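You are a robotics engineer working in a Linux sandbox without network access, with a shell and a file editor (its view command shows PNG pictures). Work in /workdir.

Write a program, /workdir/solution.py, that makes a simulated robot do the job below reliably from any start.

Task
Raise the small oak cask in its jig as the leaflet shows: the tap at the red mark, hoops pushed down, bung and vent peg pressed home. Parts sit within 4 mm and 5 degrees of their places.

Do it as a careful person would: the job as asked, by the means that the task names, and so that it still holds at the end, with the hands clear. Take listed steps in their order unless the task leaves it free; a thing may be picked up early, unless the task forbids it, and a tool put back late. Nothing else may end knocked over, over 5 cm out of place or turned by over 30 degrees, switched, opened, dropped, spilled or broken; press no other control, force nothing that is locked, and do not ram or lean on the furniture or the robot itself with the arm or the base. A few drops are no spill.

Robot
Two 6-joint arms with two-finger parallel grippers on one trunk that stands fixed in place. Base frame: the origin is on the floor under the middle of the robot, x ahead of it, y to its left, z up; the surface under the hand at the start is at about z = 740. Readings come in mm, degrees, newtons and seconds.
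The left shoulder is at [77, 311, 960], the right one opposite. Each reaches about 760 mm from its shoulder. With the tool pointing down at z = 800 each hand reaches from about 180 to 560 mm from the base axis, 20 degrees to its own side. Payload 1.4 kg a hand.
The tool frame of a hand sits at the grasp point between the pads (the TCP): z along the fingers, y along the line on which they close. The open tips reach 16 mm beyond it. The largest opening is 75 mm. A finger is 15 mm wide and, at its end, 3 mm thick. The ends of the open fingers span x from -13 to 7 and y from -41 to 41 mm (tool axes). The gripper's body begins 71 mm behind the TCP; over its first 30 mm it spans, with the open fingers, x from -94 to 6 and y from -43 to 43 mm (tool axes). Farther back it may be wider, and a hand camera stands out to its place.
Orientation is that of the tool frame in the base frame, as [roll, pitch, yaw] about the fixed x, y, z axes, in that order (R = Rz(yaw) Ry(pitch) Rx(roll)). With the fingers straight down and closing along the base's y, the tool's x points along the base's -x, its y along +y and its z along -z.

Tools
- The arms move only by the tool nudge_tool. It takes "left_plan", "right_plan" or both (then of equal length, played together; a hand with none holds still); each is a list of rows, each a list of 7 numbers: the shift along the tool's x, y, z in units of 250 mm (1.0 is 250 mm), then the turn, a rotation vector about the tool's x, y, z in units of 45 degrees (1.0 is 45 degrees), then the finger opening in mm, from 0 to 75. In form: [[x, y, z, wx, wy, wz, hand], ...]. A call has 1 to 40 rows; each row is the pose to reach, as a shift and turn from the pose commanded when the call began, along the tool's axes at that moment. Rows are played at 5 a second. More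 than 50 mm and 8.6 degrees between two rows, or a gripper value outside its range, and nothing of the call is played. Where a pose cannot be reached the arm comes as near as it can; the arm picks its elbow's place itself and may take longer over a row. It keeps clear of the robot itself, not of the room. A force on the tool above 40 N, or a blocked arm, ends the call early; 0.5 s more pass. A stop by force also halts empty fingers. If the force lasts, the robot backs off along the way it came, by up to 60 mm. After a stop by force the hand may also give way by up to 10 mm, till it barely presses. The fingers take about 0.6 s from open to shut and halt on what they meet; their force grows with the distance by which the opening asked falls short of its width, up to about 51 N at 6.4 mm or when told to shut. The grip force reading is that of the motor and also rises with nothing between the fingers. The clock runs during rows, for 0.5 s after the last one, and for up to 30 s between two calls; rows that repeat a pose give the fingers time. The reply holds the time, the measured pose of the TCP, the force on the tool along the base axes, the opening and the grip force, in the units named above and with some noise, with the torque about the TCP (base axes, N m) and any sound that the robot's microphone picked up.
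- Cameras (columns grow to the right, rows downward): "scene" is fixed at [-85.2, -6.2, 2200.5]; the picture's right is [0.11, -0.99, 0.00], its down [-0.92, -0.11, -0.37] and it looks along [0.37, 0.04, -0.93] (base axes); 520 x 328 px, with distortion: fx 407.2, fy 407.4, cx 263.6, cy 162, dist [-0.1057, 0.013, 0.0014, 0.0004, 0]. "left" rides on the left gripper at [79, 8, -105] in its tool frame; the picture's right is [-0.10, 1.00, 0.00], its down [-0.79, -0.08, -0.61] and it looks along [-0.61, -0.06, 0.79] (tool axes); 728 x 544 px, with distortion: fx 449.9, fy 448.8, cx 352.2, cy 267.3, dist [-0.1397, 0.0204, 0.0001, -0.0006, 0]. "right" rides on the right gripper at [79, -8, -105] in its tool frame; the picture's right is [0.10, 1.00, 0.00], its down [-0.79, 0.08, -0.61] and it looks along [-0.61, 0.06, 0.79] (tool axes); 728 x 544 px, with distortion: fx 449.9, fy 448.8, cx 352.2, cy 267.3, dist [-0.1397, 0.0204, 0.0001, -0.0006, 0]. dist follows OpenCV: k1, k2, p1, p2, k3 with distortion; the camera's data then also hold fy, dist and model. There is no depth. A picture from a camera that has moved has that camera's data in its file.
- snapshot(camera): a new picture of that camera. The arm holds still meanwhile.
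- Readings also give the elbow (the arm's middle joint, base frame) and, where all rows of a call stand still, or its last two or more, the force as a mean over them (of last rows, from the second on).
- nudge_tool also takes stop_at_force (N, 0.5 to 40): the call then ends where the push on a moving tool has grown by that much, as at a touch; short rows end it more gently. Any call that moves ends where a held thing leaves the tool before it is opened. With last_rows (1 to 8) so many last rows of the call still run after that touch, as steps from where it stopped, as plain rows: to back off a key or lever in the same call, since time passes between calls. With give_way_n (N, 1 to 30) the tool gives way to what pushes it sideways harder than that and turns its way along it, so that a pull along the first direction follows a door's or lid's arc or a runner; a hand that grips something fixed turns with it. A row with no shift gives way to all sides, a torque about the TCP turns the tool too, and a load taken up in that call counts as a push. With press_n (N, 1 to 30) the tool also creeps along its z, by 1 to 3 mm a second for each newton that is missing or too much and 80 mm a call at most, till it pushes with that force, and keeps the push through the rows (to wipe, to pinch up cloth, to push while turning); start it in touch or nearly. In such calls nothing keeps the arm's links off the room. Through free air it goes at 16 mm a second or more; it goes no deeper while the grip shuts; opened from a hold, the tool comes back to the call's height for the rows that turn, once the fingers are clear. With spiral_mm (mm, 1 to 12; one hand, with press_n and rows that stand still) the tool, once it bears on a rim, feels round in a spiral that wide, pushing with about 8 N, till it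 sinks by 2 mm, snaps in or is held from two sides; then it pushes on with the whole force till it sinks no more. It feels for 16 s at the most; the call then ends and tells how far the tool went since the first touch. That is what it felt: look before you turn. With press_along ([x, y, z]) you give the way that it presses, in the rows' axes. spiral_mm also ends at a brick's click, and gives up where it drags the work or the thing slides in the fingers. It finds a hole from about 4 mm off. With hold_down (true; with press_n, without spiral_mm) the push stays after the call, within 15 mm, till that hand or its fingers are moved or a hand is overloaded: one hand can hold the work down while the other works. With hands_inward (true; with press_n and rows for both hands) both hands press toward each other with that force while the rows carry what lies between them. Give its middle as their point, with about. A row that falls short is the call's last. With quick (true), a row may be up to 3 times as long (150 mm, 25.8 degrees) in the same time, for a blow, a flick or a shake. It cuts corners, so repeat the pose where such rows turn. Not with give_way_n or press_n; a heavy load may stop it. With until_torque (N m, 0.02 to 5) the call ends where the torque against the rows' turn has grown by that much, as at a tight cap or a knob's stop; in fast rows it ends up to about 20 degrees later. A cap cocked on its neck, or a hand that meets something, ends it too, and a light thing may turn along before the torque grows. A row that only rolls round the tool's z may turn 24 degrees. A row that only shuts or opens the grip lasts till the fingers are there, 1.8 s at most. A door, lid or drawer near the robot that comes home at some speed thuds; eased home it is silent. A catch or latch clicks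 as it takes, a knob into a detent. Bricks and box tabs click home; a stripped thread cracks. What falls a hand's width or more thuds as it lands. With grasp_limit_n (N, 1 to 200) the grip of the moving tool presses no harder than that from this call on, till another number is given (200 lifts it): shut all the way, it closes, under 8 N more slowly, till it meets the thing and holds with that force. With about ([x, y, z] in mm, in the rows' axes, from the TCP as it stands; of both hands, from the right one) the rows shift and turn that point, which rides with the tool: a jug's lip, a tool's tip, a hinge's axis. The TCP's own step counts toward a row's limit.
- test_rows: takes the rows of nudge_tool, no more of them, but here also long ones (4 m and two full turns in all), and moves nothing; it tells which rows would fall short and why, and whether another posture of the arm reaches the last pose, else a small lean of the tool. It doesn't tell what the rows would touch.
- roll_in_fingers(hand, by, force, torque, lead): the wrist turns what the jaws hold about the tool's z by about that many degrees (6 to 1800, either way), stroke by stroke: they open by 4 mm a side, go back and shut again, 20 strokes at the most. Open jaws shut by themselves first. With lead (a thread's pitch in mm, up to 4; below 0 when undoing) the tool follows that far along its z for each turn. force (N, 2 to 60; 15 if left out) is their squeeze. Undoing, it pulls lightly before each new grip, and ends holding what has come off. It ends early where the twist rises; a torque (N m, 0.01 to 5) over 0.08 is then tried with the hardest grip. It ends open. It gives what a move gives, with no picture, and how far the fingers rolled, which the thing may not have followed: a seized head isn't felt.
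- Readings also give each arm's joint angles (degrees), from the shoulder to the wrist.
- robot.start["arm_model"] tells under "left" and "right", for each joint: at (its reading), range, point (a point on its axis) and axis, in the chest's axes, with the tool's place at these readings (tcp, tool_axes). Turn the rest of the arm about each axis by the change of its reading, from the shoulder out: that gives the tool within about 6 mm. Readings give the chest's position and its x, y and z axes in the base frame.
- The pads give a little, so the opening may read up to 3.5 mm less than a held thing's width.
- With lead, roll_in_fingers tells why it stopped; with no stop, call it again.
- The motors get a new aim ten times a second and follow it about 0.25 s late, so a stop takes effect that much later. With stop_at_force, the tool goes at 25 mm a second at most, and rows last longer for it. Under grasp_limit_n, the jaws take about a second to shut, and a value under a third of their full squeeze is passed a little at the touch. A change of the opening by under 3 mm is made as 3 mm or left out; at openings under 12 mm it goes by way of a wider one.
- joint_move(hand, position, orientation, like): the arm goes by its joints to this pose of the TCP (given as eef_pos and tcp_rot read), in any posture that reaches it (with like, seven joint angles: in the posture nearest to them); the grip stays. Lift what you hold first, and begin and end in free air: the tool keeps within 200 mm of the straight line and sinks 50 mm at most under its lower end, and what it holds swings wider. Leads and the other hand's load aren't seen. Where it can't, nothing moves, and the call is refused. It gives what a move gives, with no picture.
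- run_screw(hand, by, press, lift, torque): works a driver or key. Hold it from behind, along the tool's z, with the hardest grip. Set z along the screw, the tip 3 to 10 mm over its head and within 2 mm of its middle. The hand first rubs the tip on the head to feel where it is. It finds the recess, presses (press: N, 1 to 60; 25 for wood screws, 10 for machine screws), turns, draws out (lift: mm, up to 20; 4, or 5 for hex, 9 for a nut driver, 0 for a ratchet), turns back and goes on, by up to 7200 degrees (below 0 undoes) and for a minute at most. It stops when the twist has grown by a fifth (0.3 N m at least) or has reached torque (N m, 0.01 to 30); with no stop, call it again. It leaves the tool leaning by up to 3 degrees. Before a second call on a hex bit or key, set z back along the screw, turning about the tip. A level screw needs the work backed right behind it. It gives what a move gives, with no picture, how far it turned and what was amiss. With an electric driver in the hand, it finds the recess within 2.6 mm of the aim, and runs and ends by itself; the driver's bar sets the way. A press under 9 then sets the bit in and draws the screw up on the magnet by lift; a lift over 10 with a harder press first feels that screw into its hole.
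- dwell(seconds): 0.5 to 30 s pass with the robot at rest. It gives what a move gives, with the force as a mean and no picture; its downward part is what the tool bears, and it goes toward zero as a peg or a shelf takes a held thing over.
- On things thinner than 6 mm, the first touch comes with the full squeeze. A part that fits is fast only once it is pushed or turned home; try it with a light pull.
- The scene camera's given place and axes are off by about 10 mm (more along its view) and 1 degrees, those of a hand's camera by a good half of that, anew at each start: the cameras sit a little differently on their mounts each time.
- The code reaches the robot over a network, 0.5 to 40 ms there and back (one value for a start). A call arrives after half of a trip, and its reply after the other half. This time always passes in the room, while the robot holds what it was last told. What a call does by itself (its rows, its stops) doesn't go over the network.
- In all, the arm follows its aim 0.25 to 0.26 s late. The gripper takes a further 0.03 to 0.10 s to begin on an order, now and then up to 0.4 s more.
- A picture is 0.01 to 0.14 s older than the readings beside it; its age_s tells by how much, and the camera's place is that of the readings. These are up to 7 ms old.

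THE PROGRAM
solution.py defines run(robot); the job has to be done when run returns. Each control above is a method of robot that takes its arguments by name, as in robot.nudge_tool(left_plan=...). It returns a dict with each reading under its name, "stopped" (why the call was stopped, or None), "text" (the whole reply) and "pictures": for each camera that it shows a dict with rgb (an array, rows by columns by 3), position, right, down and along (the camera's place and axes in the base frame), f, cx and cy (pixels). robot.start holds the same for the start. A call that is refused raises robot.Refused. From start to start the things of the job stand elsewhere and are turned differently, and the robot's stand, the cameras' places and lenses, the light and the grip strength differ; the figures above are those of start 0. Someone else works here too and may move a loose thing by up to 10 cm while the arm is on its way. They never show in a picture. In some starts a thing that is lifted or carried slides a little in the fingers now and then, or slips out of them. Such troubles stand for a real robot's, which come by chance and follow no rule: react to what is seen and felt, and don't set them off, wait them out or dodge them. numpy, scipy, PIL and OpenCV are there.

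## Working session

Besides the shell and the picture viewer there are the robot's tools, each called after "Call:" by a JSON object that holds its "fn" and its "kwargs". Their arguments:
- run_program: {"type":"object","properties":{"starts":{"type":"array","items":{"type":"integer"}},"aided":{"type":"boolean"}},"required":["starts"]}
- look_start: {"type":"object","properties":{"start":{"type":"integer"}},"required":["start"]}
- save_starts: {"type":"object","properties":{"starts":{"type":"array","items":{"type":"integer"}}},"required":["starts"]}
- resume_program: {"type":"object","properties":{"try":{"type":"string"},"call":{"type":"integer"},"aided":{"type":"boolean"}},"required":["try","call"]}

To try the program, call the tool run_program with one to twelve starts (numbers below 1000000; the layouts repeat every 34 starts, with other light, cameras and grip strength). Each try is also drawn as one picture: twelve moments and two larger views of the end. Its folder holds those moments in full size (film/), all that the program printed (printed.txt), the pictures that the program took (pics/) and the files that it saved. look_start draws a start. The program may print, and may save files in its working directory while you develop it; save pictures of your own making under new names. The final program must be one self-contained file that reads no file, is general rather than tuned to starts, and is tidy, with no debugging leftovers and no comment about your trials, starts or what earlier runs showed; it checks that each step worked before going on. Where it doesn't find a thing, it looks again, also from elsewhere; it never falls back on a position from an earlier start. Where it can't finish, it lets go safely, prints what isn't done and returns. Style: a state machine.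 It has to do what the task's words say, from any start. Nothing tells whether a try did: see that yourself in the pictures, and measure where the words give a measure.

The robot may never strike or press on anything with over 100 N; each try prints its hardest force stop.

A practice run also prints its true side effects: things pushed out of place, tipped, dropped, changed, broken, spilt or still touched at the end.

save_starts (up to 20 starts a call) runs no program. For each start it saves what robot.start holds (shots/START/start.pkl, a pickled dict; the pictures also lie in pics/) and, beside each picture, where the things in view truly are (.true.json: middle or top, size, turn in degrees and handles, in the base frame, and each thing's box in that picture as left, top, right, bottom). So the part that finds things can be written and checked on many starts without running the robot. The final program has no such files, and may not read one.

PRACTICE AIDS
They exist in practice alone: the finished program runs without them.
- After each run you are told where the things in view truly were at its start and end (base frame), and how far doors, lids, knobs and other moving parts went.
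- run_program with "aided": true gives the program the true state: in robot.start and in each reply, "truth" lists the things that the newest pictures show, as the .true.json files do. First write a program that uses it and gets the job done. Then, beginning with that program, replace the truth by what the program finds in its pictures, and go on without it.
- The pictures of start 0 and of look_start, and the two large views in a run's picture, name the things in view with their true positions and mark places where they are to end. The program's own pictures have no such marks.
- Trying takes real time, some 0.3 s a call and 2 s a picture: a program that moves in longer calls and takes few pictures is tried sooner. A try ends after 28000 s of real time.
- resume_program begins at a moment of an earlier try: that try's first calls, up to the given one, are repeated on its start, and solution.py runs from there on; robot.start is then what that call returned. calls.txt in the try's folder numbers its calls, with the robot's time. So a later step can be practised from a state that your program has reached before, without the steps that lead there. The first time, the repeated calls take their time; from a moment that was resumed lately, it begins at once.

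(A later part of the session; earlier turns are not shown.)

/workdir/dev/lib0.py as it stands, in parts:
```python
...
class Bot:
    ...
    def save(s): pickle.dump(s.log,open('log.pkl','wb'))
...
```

View /tmp/s136.png

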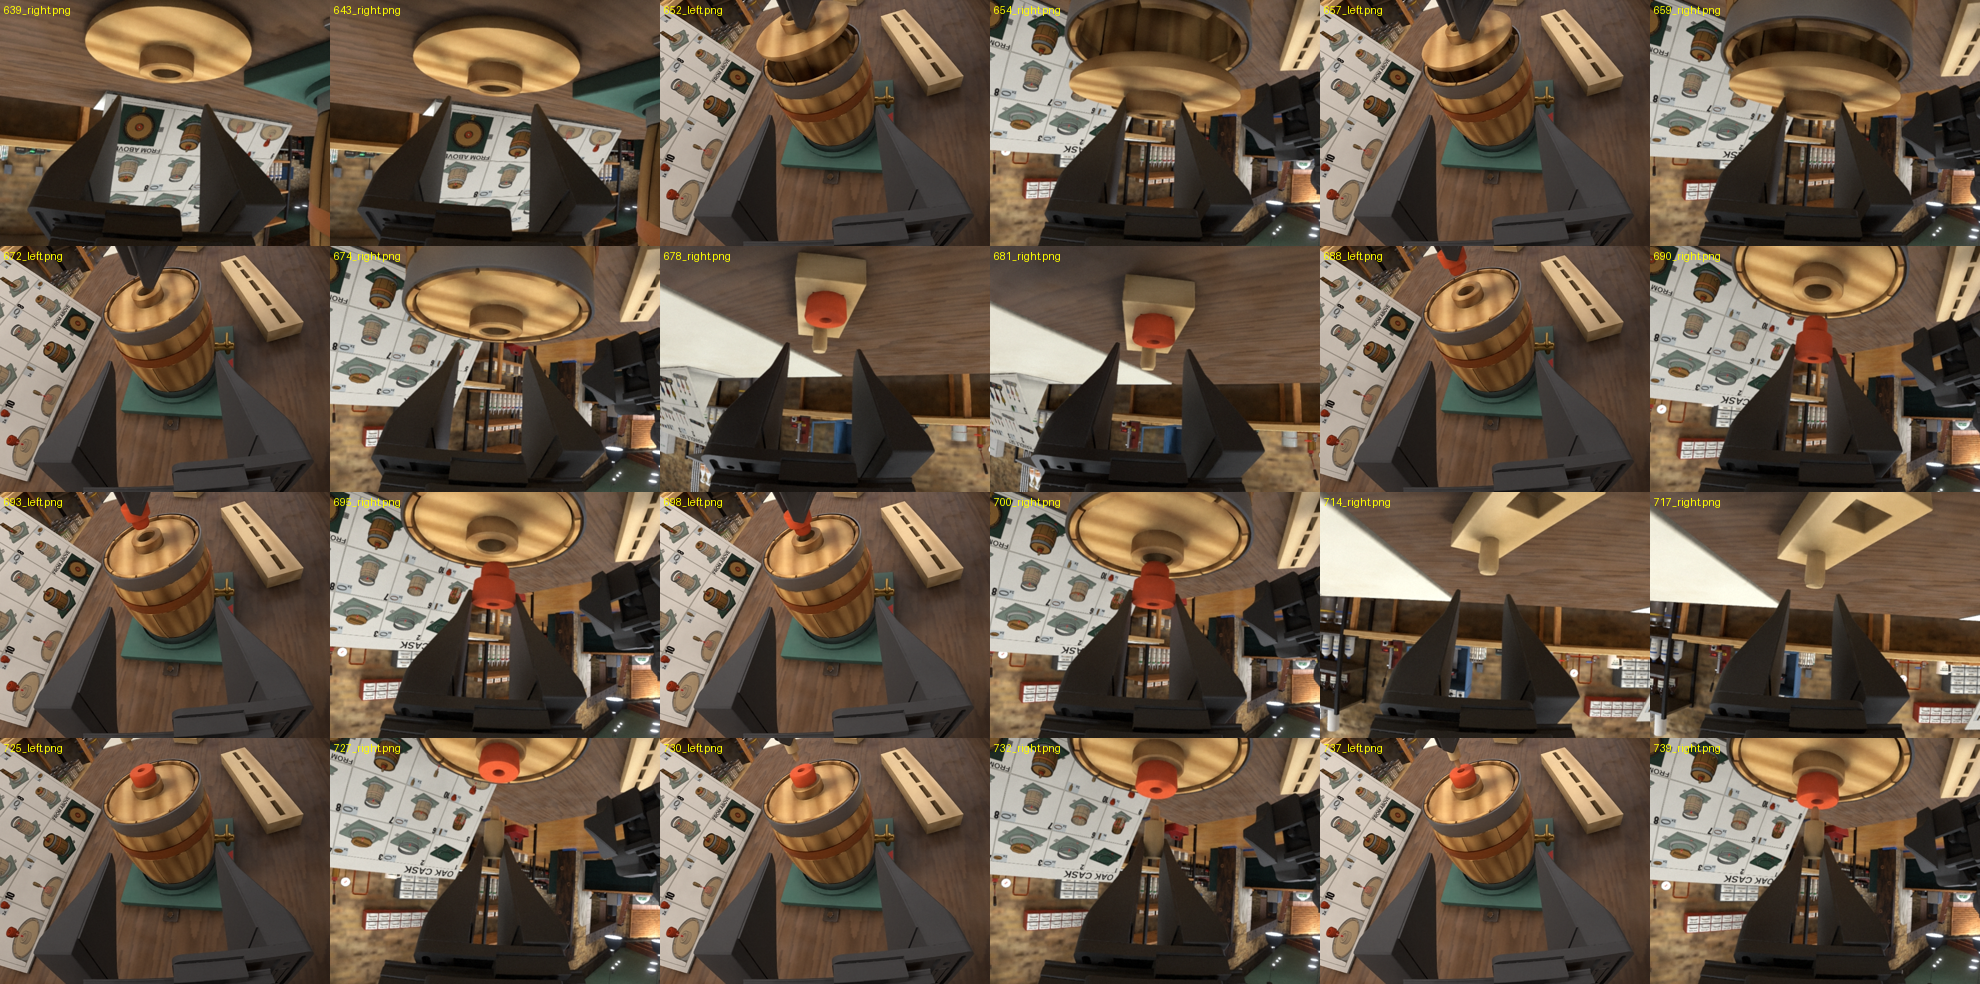

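```bash
cd /workdir/dev; cat src/85_steps.py; sed -n 180,400p src/87_top.py
```

```text
# ---------------------------------------------------------------- putting parts in place

RIM = 165.0
SEATS = {"first iron hoop": 15.0, "bottom": 29.0, "copper hoop": 106.8, "second iron hoop": 145.0,
         "head": 153.0, "bung": 161.0, "peg": 176.0}
ENTRIES = {**SEATS, "copper hoop": RIM, "second iron hoop": RIM, "head": RIM, "bung": 174.0, "peg": 188.0}


def entries(cell, body):
    """The poses in which a part other than a stave may meet the jig or the cask."""
    return cell.bodies["jig"].pose @ shift(0, 0, ENTRIES[body.name]) @ (turn(2, [90, -90]) if body.shape is BOTTOM else AROUND)


def is_home(cell, body):
    """Whether a part is where it belongs in the end."""
    if body.name not in SEATS:
        foot = norm(apply(cell.bodies["jig"].pose @ SLOTS, [FOOT])[:, 0] - apply(body.pose, FOOT))
        return foot.min() < 3.5 and tilt(body.pose) < 7
    errors = untwist(inv(raised(entries(cell, body), SEATS[body.name] - ENTRIES[body.name])) @ body.pose)
    error = errors[np.abs(errors[:, 5]).argmin()]
    return norm(error[:3]) < 3.5 and (norm(error[3:]) < 4.5 or body.shape is not BOTTOM and tilt(body.pose) < 6)


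def lay_in_jig(cell, move):
    """Sets the held hoop or bottom down in the jig."""
    arm, body, anchors = move.arm, move.body, footing(cell)
    if body.shape is BOTTOM:
        sight_held(cell, arm, [arm], [], 2.5)
    target = bring(cell, move, entries(cell, body))
    for _ in range(3):
        for height, doubt in ((17, 2.5), (12, 1.0)):
            sight_held(cell, arm, [arm], anchors, doubt)
            steer(arm, raised(target, height), within=height / 12)
        bear(arm, raised(target, -1), -2.5 * UP, fade=6, tremor=1.8)
        if offset(target, body)[2] < 3:
            break
        arm.ease(raised(arm.tool(), 17))
    let_go(arm, move.pinch)
    body.pose = target
    found = locate(cell, [cell.look(arm)], anchors, body, [1, 1, 0.3, 0.3, 0.3, 1.5 * (body.shape is BOTTOM)])
    if not found or not is_home(cell, body):
        raise Trouble(f"the {body.name} is not seen to lie as it should")
    body.pose = target @ twist(untwist(inv(target) @ body.pose) * [1, 1, 0, 0, 0, 1] * (body.shape is BOTTOM))


def feel_for_groove(arm, seat, tip, free_side):
    """Puts the held stave's foot on the hoop, slides it inward until it drops, and lets it down along the hoop.

    The touch on the hoop tells the seat's height better than sight does. Returns the foot's offset and the seat as felt.
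    """
    def foot():
        return offset(seat, arm.held, FOOT)

    def push(x, y, z, outward, down, fade=2):
        bear(arm, seat @ shift(x, y * free_side, z) @ tip, [outward, 0, -down], FOOT, fade)

    push(6, 0, 19, 0, 1.2)
    touch = foot()[2]
    if abs(touch - 20.7) > 2 and touch > 11:
        push(6, 0, touch - 3, 0, 1.2)
        if foot()[2] > touch - 1.5:
            seat = raised(seat, foot()[2] - 20.5)
    for side, inward, down in ((0, 0.5, 1.6), (1.5, 0.9, 1.6), (1.5, 0.3, 3), (3.5, 1.4, 1.6), (3, 0.3, 3),
                               (-2, 1.4, 2), (-1.5, 0.3, 4)):
        if foot()[2] > 17.5 and foot()[0] > -8:
            push(0, side, 19.5, -inward, down)
    for side, outward, down in ((0, 0.1, 1), (1.5, 0.6, 2.5), (-1.5, -0.3, 4), (0, 0, 7)):
        before = np.inf
        while (down == 1 or foot()[2] > 2.8) and foot()[0] < 3.5 + 20 * (down == 1) and foot()[2] < min(18.5, before - 1.5):
            before = foot()[2]
            push(0.3, side, max(before - 4, 0), outward, down, 1)
    return foot(), seat


def stand_in_slot(cell, move):
    """Sets the held stave in its slot, while the other arm watches. Returns whether it is clearly seen to stand there."""
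    arm, other, stave, jig, anchors = move.arm, cell.other(move.arm), move.body, cell.bodies["jig"], footing(cell)
    seat, way = jig.pose @ SLOTS[move.slot], way_in(cell, move.slot)
    stations = seat @ shift(*np.array([way * [1.5, 1.5, 1], way, [6, 0, 27], [0, 0, 0]]).T)
    planned, room = arm.calibration.solve(stations @ within_reach(arm, stations[1:], FOOT) @ inv(arm.grip))
    first = 0 if room[0] > 8 and arm.gaps(planned[:1], skip=[other])[0] > 6 else 1
    go(cell, arm, planned[first])
    marks = np.r_[apply(stave.pose, [(62, y, z) for y in (-17, 17) for z in (0, 5, 60, 135)]),
                  apply(seat, [(66, y, 22) for y in (-25, 0, 25)]), apply(jig.pose, ring(100, 14, 4, 45))]
    eyes = [other] * watch(cell, other, marks, [stave], planned[first:], 1.5 * arm.tool()[:3, 1]) + [arm]
    sight_held(cell, arm, eyes, anchors, 1.3)
    aim = seat
    for attempt in range(5):
        tip = within_reach(arm, stations[2:], FOOT)
        for x in (15, 6, 6, 6) if way[0] > 12 and attempt == 0 else (6, 6, 6):
            steer(arm, aim @ shift(x, 0, 27) @ tip, FOOT, 1.8, 2)
            sight_held(cell, arm, eyes if attempt else eyes[:1], anchors, 0.6)
            if (np.abs(offset(aim, stave, FOOT)[:2] - [6, 0]) < [3, 2]).all():
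                break
        foot, felt = feel_for_groove(arm, aim, tip, (np.sign(way[1]) or 1) * (-1) ** (attempt // 2))
        if foot[2] < 3.5:
            break
        arm.ease(np.array([raised(stave.pose, 29 - foot[2]), felt @ shift(8, 0, 29) @ tip]) @ inv(arm.grip), fade=0)
        outside, inside = foot[2] < 11 and foot[0] > 2, foot[2] > 17 and foot[0] < 3
        aim = aim @ shift(5 * int(inside) - 6 * int(outside), 0, 0)
    else:
        arm.ease(stations[1] @ tip @ inv(arm.grip), fade=0)
        raise Trouble(f"the {stave.name} has not gone into the groove")
    if abs(foot[1]) > 1.5:
        bear(arm, felt @ shift(0, -0.5 * foot[1], foot[2]) @ tip, [0, 0, -0.9], FOOT, 4)
    let_go(arm, move.pinch)
    stave.pose = seat
    return seen(locate(cell, [cell.look(eyes[0])], anchors, stave, STANDING, shift(*FOOT)))
    brush(cell, hoop, arm, tool, stroke, 0.5, norm(stroke) + 4)


def fit_top_hoop(cell, move):
    """Hooks the hoop over the rim across from the fingers, and pushes it down."""
    arm, anchors = move.arm, crown(cell)
    target, eyes = hover(cell, move, anchors)
    across = heading(target[:3, 3] - arm.tool()[:3, 3])
    steps = [(5, 13, 5), (5, 1.5, 5), (0, -0.5, 5, -0.6, 0.1), (0, -4, 1.5, -0.5, 0.7), (0, -8, 0, 0, 0.7)]
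    for aside in (0, 60, -60):
        if work_in(arm, target, across + aside, steps) < -4.5:
            break
        lift_off(cell, arm, target, eyes, anchors)
    else:
        raise Trouble("the top hoop has not gone over the rim")
    let_go(arm, move.pinch)
    check_hoop(cell, move.body)


def set_head(cell, move):
    """Dips one edge of the head inside the rim, slides it up to the staves and presses it down level."""
    arm, anchors = move.arm, crown(cell)
    target, eyes = hover(cell, move, anchors)
    near = heading(arm.kinematics.base - target[:3, 3])
    steps = [(-5, 10, 5), (-5, 0, 5, 0, 0.2), (0, -2, 5, 0.7, 0.2), (0, -4, 1.5, 0.6, 0.8), (0, -12, 0, 0, 1.5)]
    for aside in (0, 120, -120):
        if work_in(arm, target, near + aside, steps) < -4.5:
            break
        lift_off(cell, arm, target, eyes, anchors)
    else:
        raise Trouble("the head has not gone inside the rim")
    work_in(arm, target, 0, [(0, -12, 0, 0, 3), (0, -12, 0, 0, 0.5)])
    let_go(arm, move.pinch)
    check_seated(cell, move.body, eyes, anchors)


def in_hole(cell, body):
    """Whether a body is the bung or the peg and stands in its hole, pressed home or not."""
    if body.shape not in (BUNG, PEG):
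        return False
    error = offset(cell.bodies["jig"].pose @ shift(0, 0, SEATS[body.name]), body)
    return norm(error[:2]) < 12 and -9 < error[2] < 10.5 and tilt(body.pose) < 18


def insert_plug(cell, move):
    """Feels the bung or the peg into its hole. One that was picked up lying is let go, to be taken anew from above."""
    arm, plug, anchors = move.arm, move.body, crown(cell)
    target, eyes = hover(cell, move, anchors)
    for _ in range(4):
        steer(arm, raised(target, 5))
        sight_held(cell, arm, eyes, anchors, 0.5)
        steer(arm, raised(target, 4))
        bear(arm, raised(target, -2), -0.8 * UP)
        for radius in (2.5, 5):
            if offset(target, plug)[2] > -2.5:
                stir(arm, raised(target, -2), radius, 0.8)
        bear(arm, raised(target, -3), -4 * UP)
        if offset(target, plug)[2] > -6:
            arm.thrust(raised(target, -4) @ inv(arm.grip), -15 * UP, arm.grip[:3, 3])
        if cell.snapped or offset(target, plug)[2] < -5:
            break
        lift_off(cell, arm, target, eyes, anchors)
    else:
        raise Trouble(f"the {plug.name} has not found its hole")
    if move.pinch is not PINCHES[plug.shape]:
        let_go(arm, move.pinch)


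def press_home(cell, move):
    """Presses the held bung or peg ever harder, until it is heard to snap in; failing that, looks at how deep it sits."""
    arm, plug, jig = move.arm, move.body, cell.bodies["jig"]
    seat = jig.pose @ shift(0, 0, SEATS[plug.name]) @ turn(2, heading((inv(jig.pose) @ plug.pose)[:, 0]))
    arm.shut(move.pinch.width)
    for force in (15, 24, 31, 40):
        if arm.held and in_hole(cell, plug) and not cell.snapped:
            arm.thrust(raised(seat, 2) @ inv(arm.grip), -force * UP, arm.grip[:3, 3])
    if not cell.snapped and not in_hole(cell, plug):
        raise Trouble(f"the {plug.name} has left its hole under the push")
    arm.take(None)
    plug.pose, plug.stand = seat, jig if cell.snapped else None
    let_go(arm, move.pinch)
    if not cell.snapped:
        check_seated(cell, plug, [arm], crown(cell))
```

```bash
cd /workdir/runs; ls 066_start136/film; tail -22 066_start136/calls.txt | cut -c1-170; python - <<'E'
from PIL import Image, ImageDraw
import glob
def sheet(fs,out,cols=4,w=480):
    ims=[Image.open(f).convert('RGB') for f in fs]
    h=int(w*544/728)
    S=Image.new('RGB',(cols*w,((len(ims)+cols-1)//cols)*h))
    for i,(f,im) in enumerate(zip(fs,ims)):
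        im=im.resize((w,h)); ImageDraw.Draw(im).text((4,4),f.split('/')[-1],fill=(255,255,0)); S.paste(im,((i%cols)*w,(i//cols)*h))
    S.save(out)
key=lambda f:int(f.split('/')[-1].split('_')[0])
fs=[f for f in sorted(glob.glob('066_start141/pics/*.png'),key=key) if 545<key(f)<660]
sheet(fs[:24],'/tmp/s141.png',6,330)
fs=sorted(glob.glob('066_start144/pics/*.png'),key=key)[-24:]
sheet(fs,'/tmp/s144.png',6,330)
f=sorted(glob.glob('066_start136/film/*'))
print(f)
ims=[Image.open(x).convert('RGB') for x in f[-4:]]
print([i.size for i in ims])
S=Image.new('RGB',(1600,400))
for i,im in enumerate(ims):
    w,h=im.size
    S.paste(im.crop((int(w*.4),int(h*.28),int(w*.6),int(h*.6))).resize((400,400),Image.LANCZOS),(400*i,0))
S.save('/tmp/e136.png')
E
cd /workdir/dev; sed -n 1,95p src/87_top.py; cat src/75_plan.py
```

```text
00_0s.png
01_43s.png
02_99s.png
03_161s.png
04_233s.png
05_326s.png
06_534s.png
07_741s.png
08_935s.png
09_1102s.png
10_1364s.png
11_1514s.png
677 1465.3 s nudge_tool
678 1466.4 s dwell
679 1466.4 s snapshot
680 1467.4 s dwell
681 1467.5 s snapshot
682 1470.9 s nudge_tool
683 1473.2 s nudge_tool
684 1477.0 s nudge_tool
685 1480.7 s nudge_tool
686 1482.4 s nudge_tool
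687 1485.0 s nudge_tool
688 1485.9 s nudge_tool
689 1488.4 s nudge_tool
690 1491.7 s nudge_tool
691 1494.0 s nudge_tool
692 1496.1 s nudge_tool
693 1498.2 s nudge_tool
694 1499.3 s nudge_tool
695 1501.1 s nudge_tool
696 1502.4 s nudge_tool
697 1509.2 s nudge_tool
698 1514.4 s nudge_tool
['066_start136/film/00_0s.png', '066_start136/film/01_43s.png', '066_start136/film/02_99s.png', '066_start136/film/03_161s.png', '066_start136/film/04_233s.png', '066_start136/film/05_326s.png', '066_start136/film/06_534s.png', '066_start136/film/07_741s.png', '066_start136/film/08_935s.png', '066_start136/film/09_1102s.png', '066_start136/film/10_1364s.png', '066_start136/film/11_1514s.png']
[(640, 400), (640, 400), (640, 400), (640, 400)]


# ---------------------------------------------------------------- the top of the cask

def leaning(cell, slots, angles):
    return cell.bodies["jig"].pose @ SLOTS[slots] @ shift(*FOOT) @ turn(1, angles) @ shift(*-FOOT)


def view_cask(cell, marks, elevation):
    """A picture of some points of the cask (jig frame), by the nearest free arm that can take it; aligned with the jig."""
    jig = cell.bodies["jig"]
    for arm in sorted(cell.arms.values(), key=lambda arm: norm(arm.tool()[:2, 3] - jig.pose[:2, 3])):
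        if not arm.held and watch(cell, arm, apply(jig.pose, np.r_[marks, ring(110, 14, 4, 45)]), elevation=elevation):
            return align(cell, cell.look(arm), footing(cell), apply(jig.pose, marks.mean(0)))
    raise Trouble("no camera can get a view of the cask")


def rim_lines(cell, view):
    """For each slot, the outward lean at which the bright line of a stave's rim shows best, and how clearly it does."""
    angles, (a, r) = np.arange(-2, 8, 0.2), grid(np.radians(np.linspace(-13, 13, 7)), [58.8, 54.3, 63.8])
    rims = apply(leaning(cell, np.arange(10)[:, None], angles), np.c_[r * np.cos(a), r * np.sin(a), 150 + 0 * r])
    pixels, shown = view.shows(rims.reshape(-1, len(r), 3))
    light, shown = [each.reshape(10, len(angles), 7, 3) for each in (sample(view.light()[1], pixels).mean(-1), shown)]
    ridge = np.sort((light[..., 0] - light[..., 1:].max(-1)) * shown.all(-1), -1)[..., -4]
    return np.maximum(angles[ridge.argmax(1)], 0), ridge.max(1)


def measure_leans(cell):
    """Gives the staves in the jig the leans that their rims show. Returns those whose rims are not to be seen."""
    unseen = {slot_of(cell, stave): stave for stave in cell.staves() if stave.stand is cell.bodies["jig"]}
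    for elevation in ((45, 85), (65, 88), (30, 48)):
        if unseen:
            with suppress(Trouble):
                marks = apply(SLOTS[list(unseen)], ring(72, 152, 24)[[-1, 1]]).reshape(-1, 3)
                leans, clarity = rim_lines(cell, view_cask(cell, marks, elevation))
                for slot in set(np.flatnonzero(clarity > 0.2)) & set(unseen):
                    unseen.pop(slot).pose = leaning(cell, slot, leans[slot])
    return list(unseen.values())


def crown(cell):
    """What stands at the top of the cask, as marks for the cameras."""
    marks = [body for body in cell.group(cell.bodies["jig"]) if body.pose[2, 3] > TABLE + 100]
    return marks if cell.bodies["head"] in marks else marks + cell.staves()


def hover(cell, move, anchors):
    """Lines the held part up just above where it enters the cask. Returns that pose, and the arms that watch."""
    arm, body, other = move.arm, move.body, cell.other(move.arm)
    target = bring(cell, move, entries(cell, body))
    marks = apply(target, np.r_[ring(body.shape.half[0] + 2, 1, 8), ring(body.shape.half[0] + 2, 12, 8)])
    planned = [arm.q, arm.calibration.solve(raised(target, -10) @ inv(arm.grip))[0]]
    eyes = [other] * watch(cell, other, marks, [body], planned, arm.tool()[:3, 1], (25, 65)) + [arm]
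    sight_held(cell, arm, eyes, anchors, 2.0)
    steer(arm, raised(target, 13), within=2.0, tries=2)
    if not sight_held(cell, arm, eyes, anchors, 0.8):
        raise Trouble(f"the {body.name} is not seen in the fingers")
    return target, eyes


def work_in(arm, target, azimuth, steps):
    """Takes the held part through steps that shift and tip it toward an azimuth.

    A step gives the shift, the height, the tip that lowers that side, and the forces toward that side and down;
    without forces it goes through free air. Returns the height that the part has got to.
    """
    side = turn(2, azimuth - heading(target[:, 0]))[:3, 0]
    for out, z, tip, *forces in steps:
        at = tipped(target, azimuth, out, z, tip)
        if forces:
            bear(arm, at, forces[0] * side - forces[1] * UP)
        else:
            steer(arm, at, within=max(z / 2, 2.5), tries=2)
    return offset(target, arm.held)[2]


def lift_off(cell, arm, target, eyes, anchors):
    """Takes the held part back up after it has failed to go in, and looks at it anew."""
    work_in(arm, target, 0, [(0, max(offset(target, arm.held)[2], -8), 0), (0, 13, 0)])
    sight_held(cell, arm, eyes, anchors)


def hoop_heights(cell, view, hoop):
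    """Heights above the jig of a hoop's lower edge along the side that faces a camera, where its colour shows."""
    jig, radius = cell.bodies["jig"].pose, hoop.shape.half[0]
    heights = SEATS[hoop.name] + np.arange(-12, 66 if hoop.shape is COPPER else 30, 0.5)
    a, z = grid(np.radians(heading(apply(inv(jig), view.pose[:3, 3])) + np.linspace(-48, 48, 25)), heights)
    pixels, shown = view.shows(apply(jig, np.c_[radius * np.cos(a), radius * np.sin(a), z]).reshape(25, -1, 3))
    contrast = (TONES[hoop.shape.tubes[0][4]] - TONES[KIND["oak"]]) * [0, 1, 1]
    metal = sample(view.light()[1], pixels) @ TO_TONES @ contrast / (contrast @ contrast)
    step = ndimage.convolve1d(metal, np.repeat([0.1, -0.1], 10), mode="nearest") * ndimage.minimum_filter1d(shown, 21)
    step = step.reshape(5, 5, -1).mean(1)
    return heights[step.argmax(1)][step.max(1) > 0.3]




# ---------------------------------------------------------------- the order of the staves

SLOTS = shift(0, 0, 15) @ turn(2, 180 + 36 * np.arange(10))


def approach(before, after):
    """From where, in a slot's frame, a stave comes in past the neighbours that are there."""
    return np.array([(4, 9, 22)[int(before) + int(after)], 8 * (int(before) - int(after)), 30.0])


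def slot_of(cell, stave):
    """The slot in which a stave stands, or None."""
    jig = cell.bodies["jig"]
    if stave.stand is not jig or stave not in cell.staves():
        return None
    return int(norm(apply(jig.pose @ SLOTS, [FOOT])[:, 0] - apply(stave.pose, FOOT)).argmin())


def way_in(cell, slot):
    filled = [slot_of(cell, stave) for stave in cell.staves()]
    return approach((slot - 1) % 10 in filled, (slot + 1) % 10 in filled)


class StavePlanner:
    """Finds in which order, and by which arm and grasp, the staves can be brought to their slots.

    Places are the ten slots and the spots of the staves outside. The cask is taken apart in thought, by a
    beam search; a slot out of direct reach is served by way of a free one, where the grasp is changed.
    Slots remote from the watching arm are best filled before those that would screen them from it.
    """

    def __init__(self, cell):
        standing = {slot_of(cell, stave): stave for stave in cell.staves()}
        slots = cell.bodies["jig"].pose @ SLOTS
        self.places = [standing.get(k) or Body("slot", STAVE, slots[k]) for k in range(10)]
        self.places += [stave for stave in cell.staves() if stave not in self.places]
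        self.now = np.array([place.name != "slot" for place in self.places])
        self.ways = [(arm, pinch, k) for arm in cell.arms.values() for pinch in STAVE_PINCHES for k in range(len(pinch.poses))]
        self.offers = {(arm, place): plan_offers(arm, place) for arm in cell.arms.values() for place in self.places if lying(place)}
        with cell.without(*self.places):
            tables = [self.tables(arm, pinch) for arm in cell.arms.values() for pinch in STAVE_PINCHES]
        self.take, self.put, self.close, self.take_past, self.put_past = map(np.concatenate, zip(*tables))
        side = np.array([[1 if arm.hand == "left" else -1] for arm, _, _ in self.ways])
        self.remote = np.maximum(0.2 + np.cos(np.radians(heading(slots[:, :, 0]) - 35 * side)), 0)
        self.screen = np.maximum(-0.5 - np.cos(np.radians(heading(slots[:, :, 0]) - 65 * side)), 0)

    def tables(self, arm, pinch):
        """Costs by grasp and place: of taking, putting and closing a gap, and of doing so past each other place."""
        count = len(self.places)
        take, put, close = np.full((3, len(pinch.poses), count), np.inf)
        past = np.zeros((2, len(pinch.poses), count, count))
        for k, place in enumerate(self.places):
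            if lying(place):
                for index, lifting in self.offers[arm, place].items() if pinch is BY_FACES else ():
                    take[index, k] = lifting.cost + pinch.costs[index]
                past[0, :, k, 10:] = [4 * (norm(other.centre() - place.centre()) < 200) for other in self.places[10:]]
                continue
            tools, slot = place.pose @ pinch.poses, k < 10
            lift = place.pose[:3, :3] @ approach(0, 0) if slot else pinch.lift * UP
            take[:, k] = rate(arm, tools, pinch.opening, lift) + pinch.costs
            if slot:
                put[:, k] = take[:, k] - pinch.costs
                close[:, k] = strain(arm, tools, place.pose[:3, :3] @ approach(1, 1))[1] + 3
            able = np.isfinite(take[:, k])
            for table, width, least in zip(past, (pinch.opening, pinch.width + RELEASE), (1.5, 0.3)) if able.any() else ():
                with arm.unbiased():
                    points, radii = arm.spheres(strain(arm, tools[able], lift)[0], width)
                for j, other in enumerate(self.places):
                    if norm(other.pose[:2, 3] - place.pose[:2, 3]) < 350 and (j != k or pinch is not BY_FACES):
                        local = apply(inv(other.pose), points)
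                        gap = other.shape.distance(local.reshape(-1, 3), np.resize(radii, local.size // 3))
                        table[able, k, j] = nearness(gap.reshape(local.shape[:-1]).min((0, 2)), least)
            past[1, :, k, 10:][:, [norm(other.centre() - place.centre()) < 25 for other in self.places[10:]]] = np.inf
        own = np.diagonal(past, axis1=2, axis2=3).copy()
        past[:, :, range(count), range(count)] = 0
        return take + own[0], put + own[1], close, past[0], past[1]

    def undo(self, state, movable, sources):
        """The moves that can have led to a state of the places, each as (cost, way, from, to)."""
        ends, moves = np.flatnonzero(state[:10] & movable[:10]), []
        starts = np.flatnonzero(~state & sources)
        if len(ends) and len(starts):
            closing = state[(ends - 1) % 10] & state[(ends + 1) % 10]
            put = self.put[:, ends] + self.put_past[:, ends][..., state].max(-1) + np.where(closing, self.close[:, ends], 0)
            put += 7 * self.remote[:, ends] * (self.screen @ state[:10])[:, None] ** 2
            beside = np.where(state, self.take_past[:, starts], 0)
            for i, end in enumerate(ends):
                cost = put[:, i:i + 1] + self.take[:, starts] + np.delete(beside, end, -1).max(-1) + 4
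                moves += [(least, way, start, end) for least, way, start in zip(cost.min(0), cost.argmin(0), starts)
                          if np.isfinite(least)]
        return moves

    def first_move(self):
        """The first move of the best plan: for the tap stave until it stands at the mark, then for all the rest."""
        tap = np.array([place.shape is TAP_STAVE for place in self.places])
        slot = np.arange(len(tap)) < 10
        if tap[0]:
            fixed, goal = tap, slot
        else:
            fixed = self.now & ~tap
            goal = fixed | (np.arange(len(tap)) == 0)
        beam, known, best = [(0.0, goal, None)], {goal.tobytes()}, (np.inf, None)
        for _ in range((self.now & ~fixed & ~slot).sum() + 7):
            found = {}
            for spent, state, _ in beam:
                for cost, *move in self.undo(state, ~fixed, (slot | self.now) & ~fixed):
                    earlier = state.copy()
                    earlier[move[1:]] = True, False
                    key = earlier.tobytes()
                    if (earlier == self.now).all():
                        best = min(best, (spent + cost, move), key=lambda pair: pair[0])
                    elif key not in known and spent + cost < found.get(key, best)[0]:
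                        found[key] = spent + cost, earlier, move
            beam = sorted(found.values(), key=lambda item: item[0] + 12 * (self.now & ~item[1]).sum())[:150]
            known.update(state.tobytes() for _, state, _ in beam)
        if best[1] is None:
            return None
        way, start, end = best[1]
        arm, pinch, k = self.ways[way]
        move = Move(arm, self.places[start], pinch, k, 0.0)
        move.slot, move.lifting = int(end), self.offers.get((arm, move.body), {}).get(k)
        return move


def stand_upright(cell):
    """Takes the staves in the jig to stand exactly in their slots."""
    for stave in cell.staves():
        if stave.stand is cell.bodies["jig"]:
            stave.pose = stave.stand.pose @ SLOTS[slot_of(cell, stave)]


def plan_stave(cell):
    """The next move of a stave, or None. If the staves that lean leave no way, the hand may brush them upright."""
    move = StavePlanner(cell).first_move()
    if move is None:
        stand_upright(cell)
    return move or StavePlanner(cell).first_move()
```

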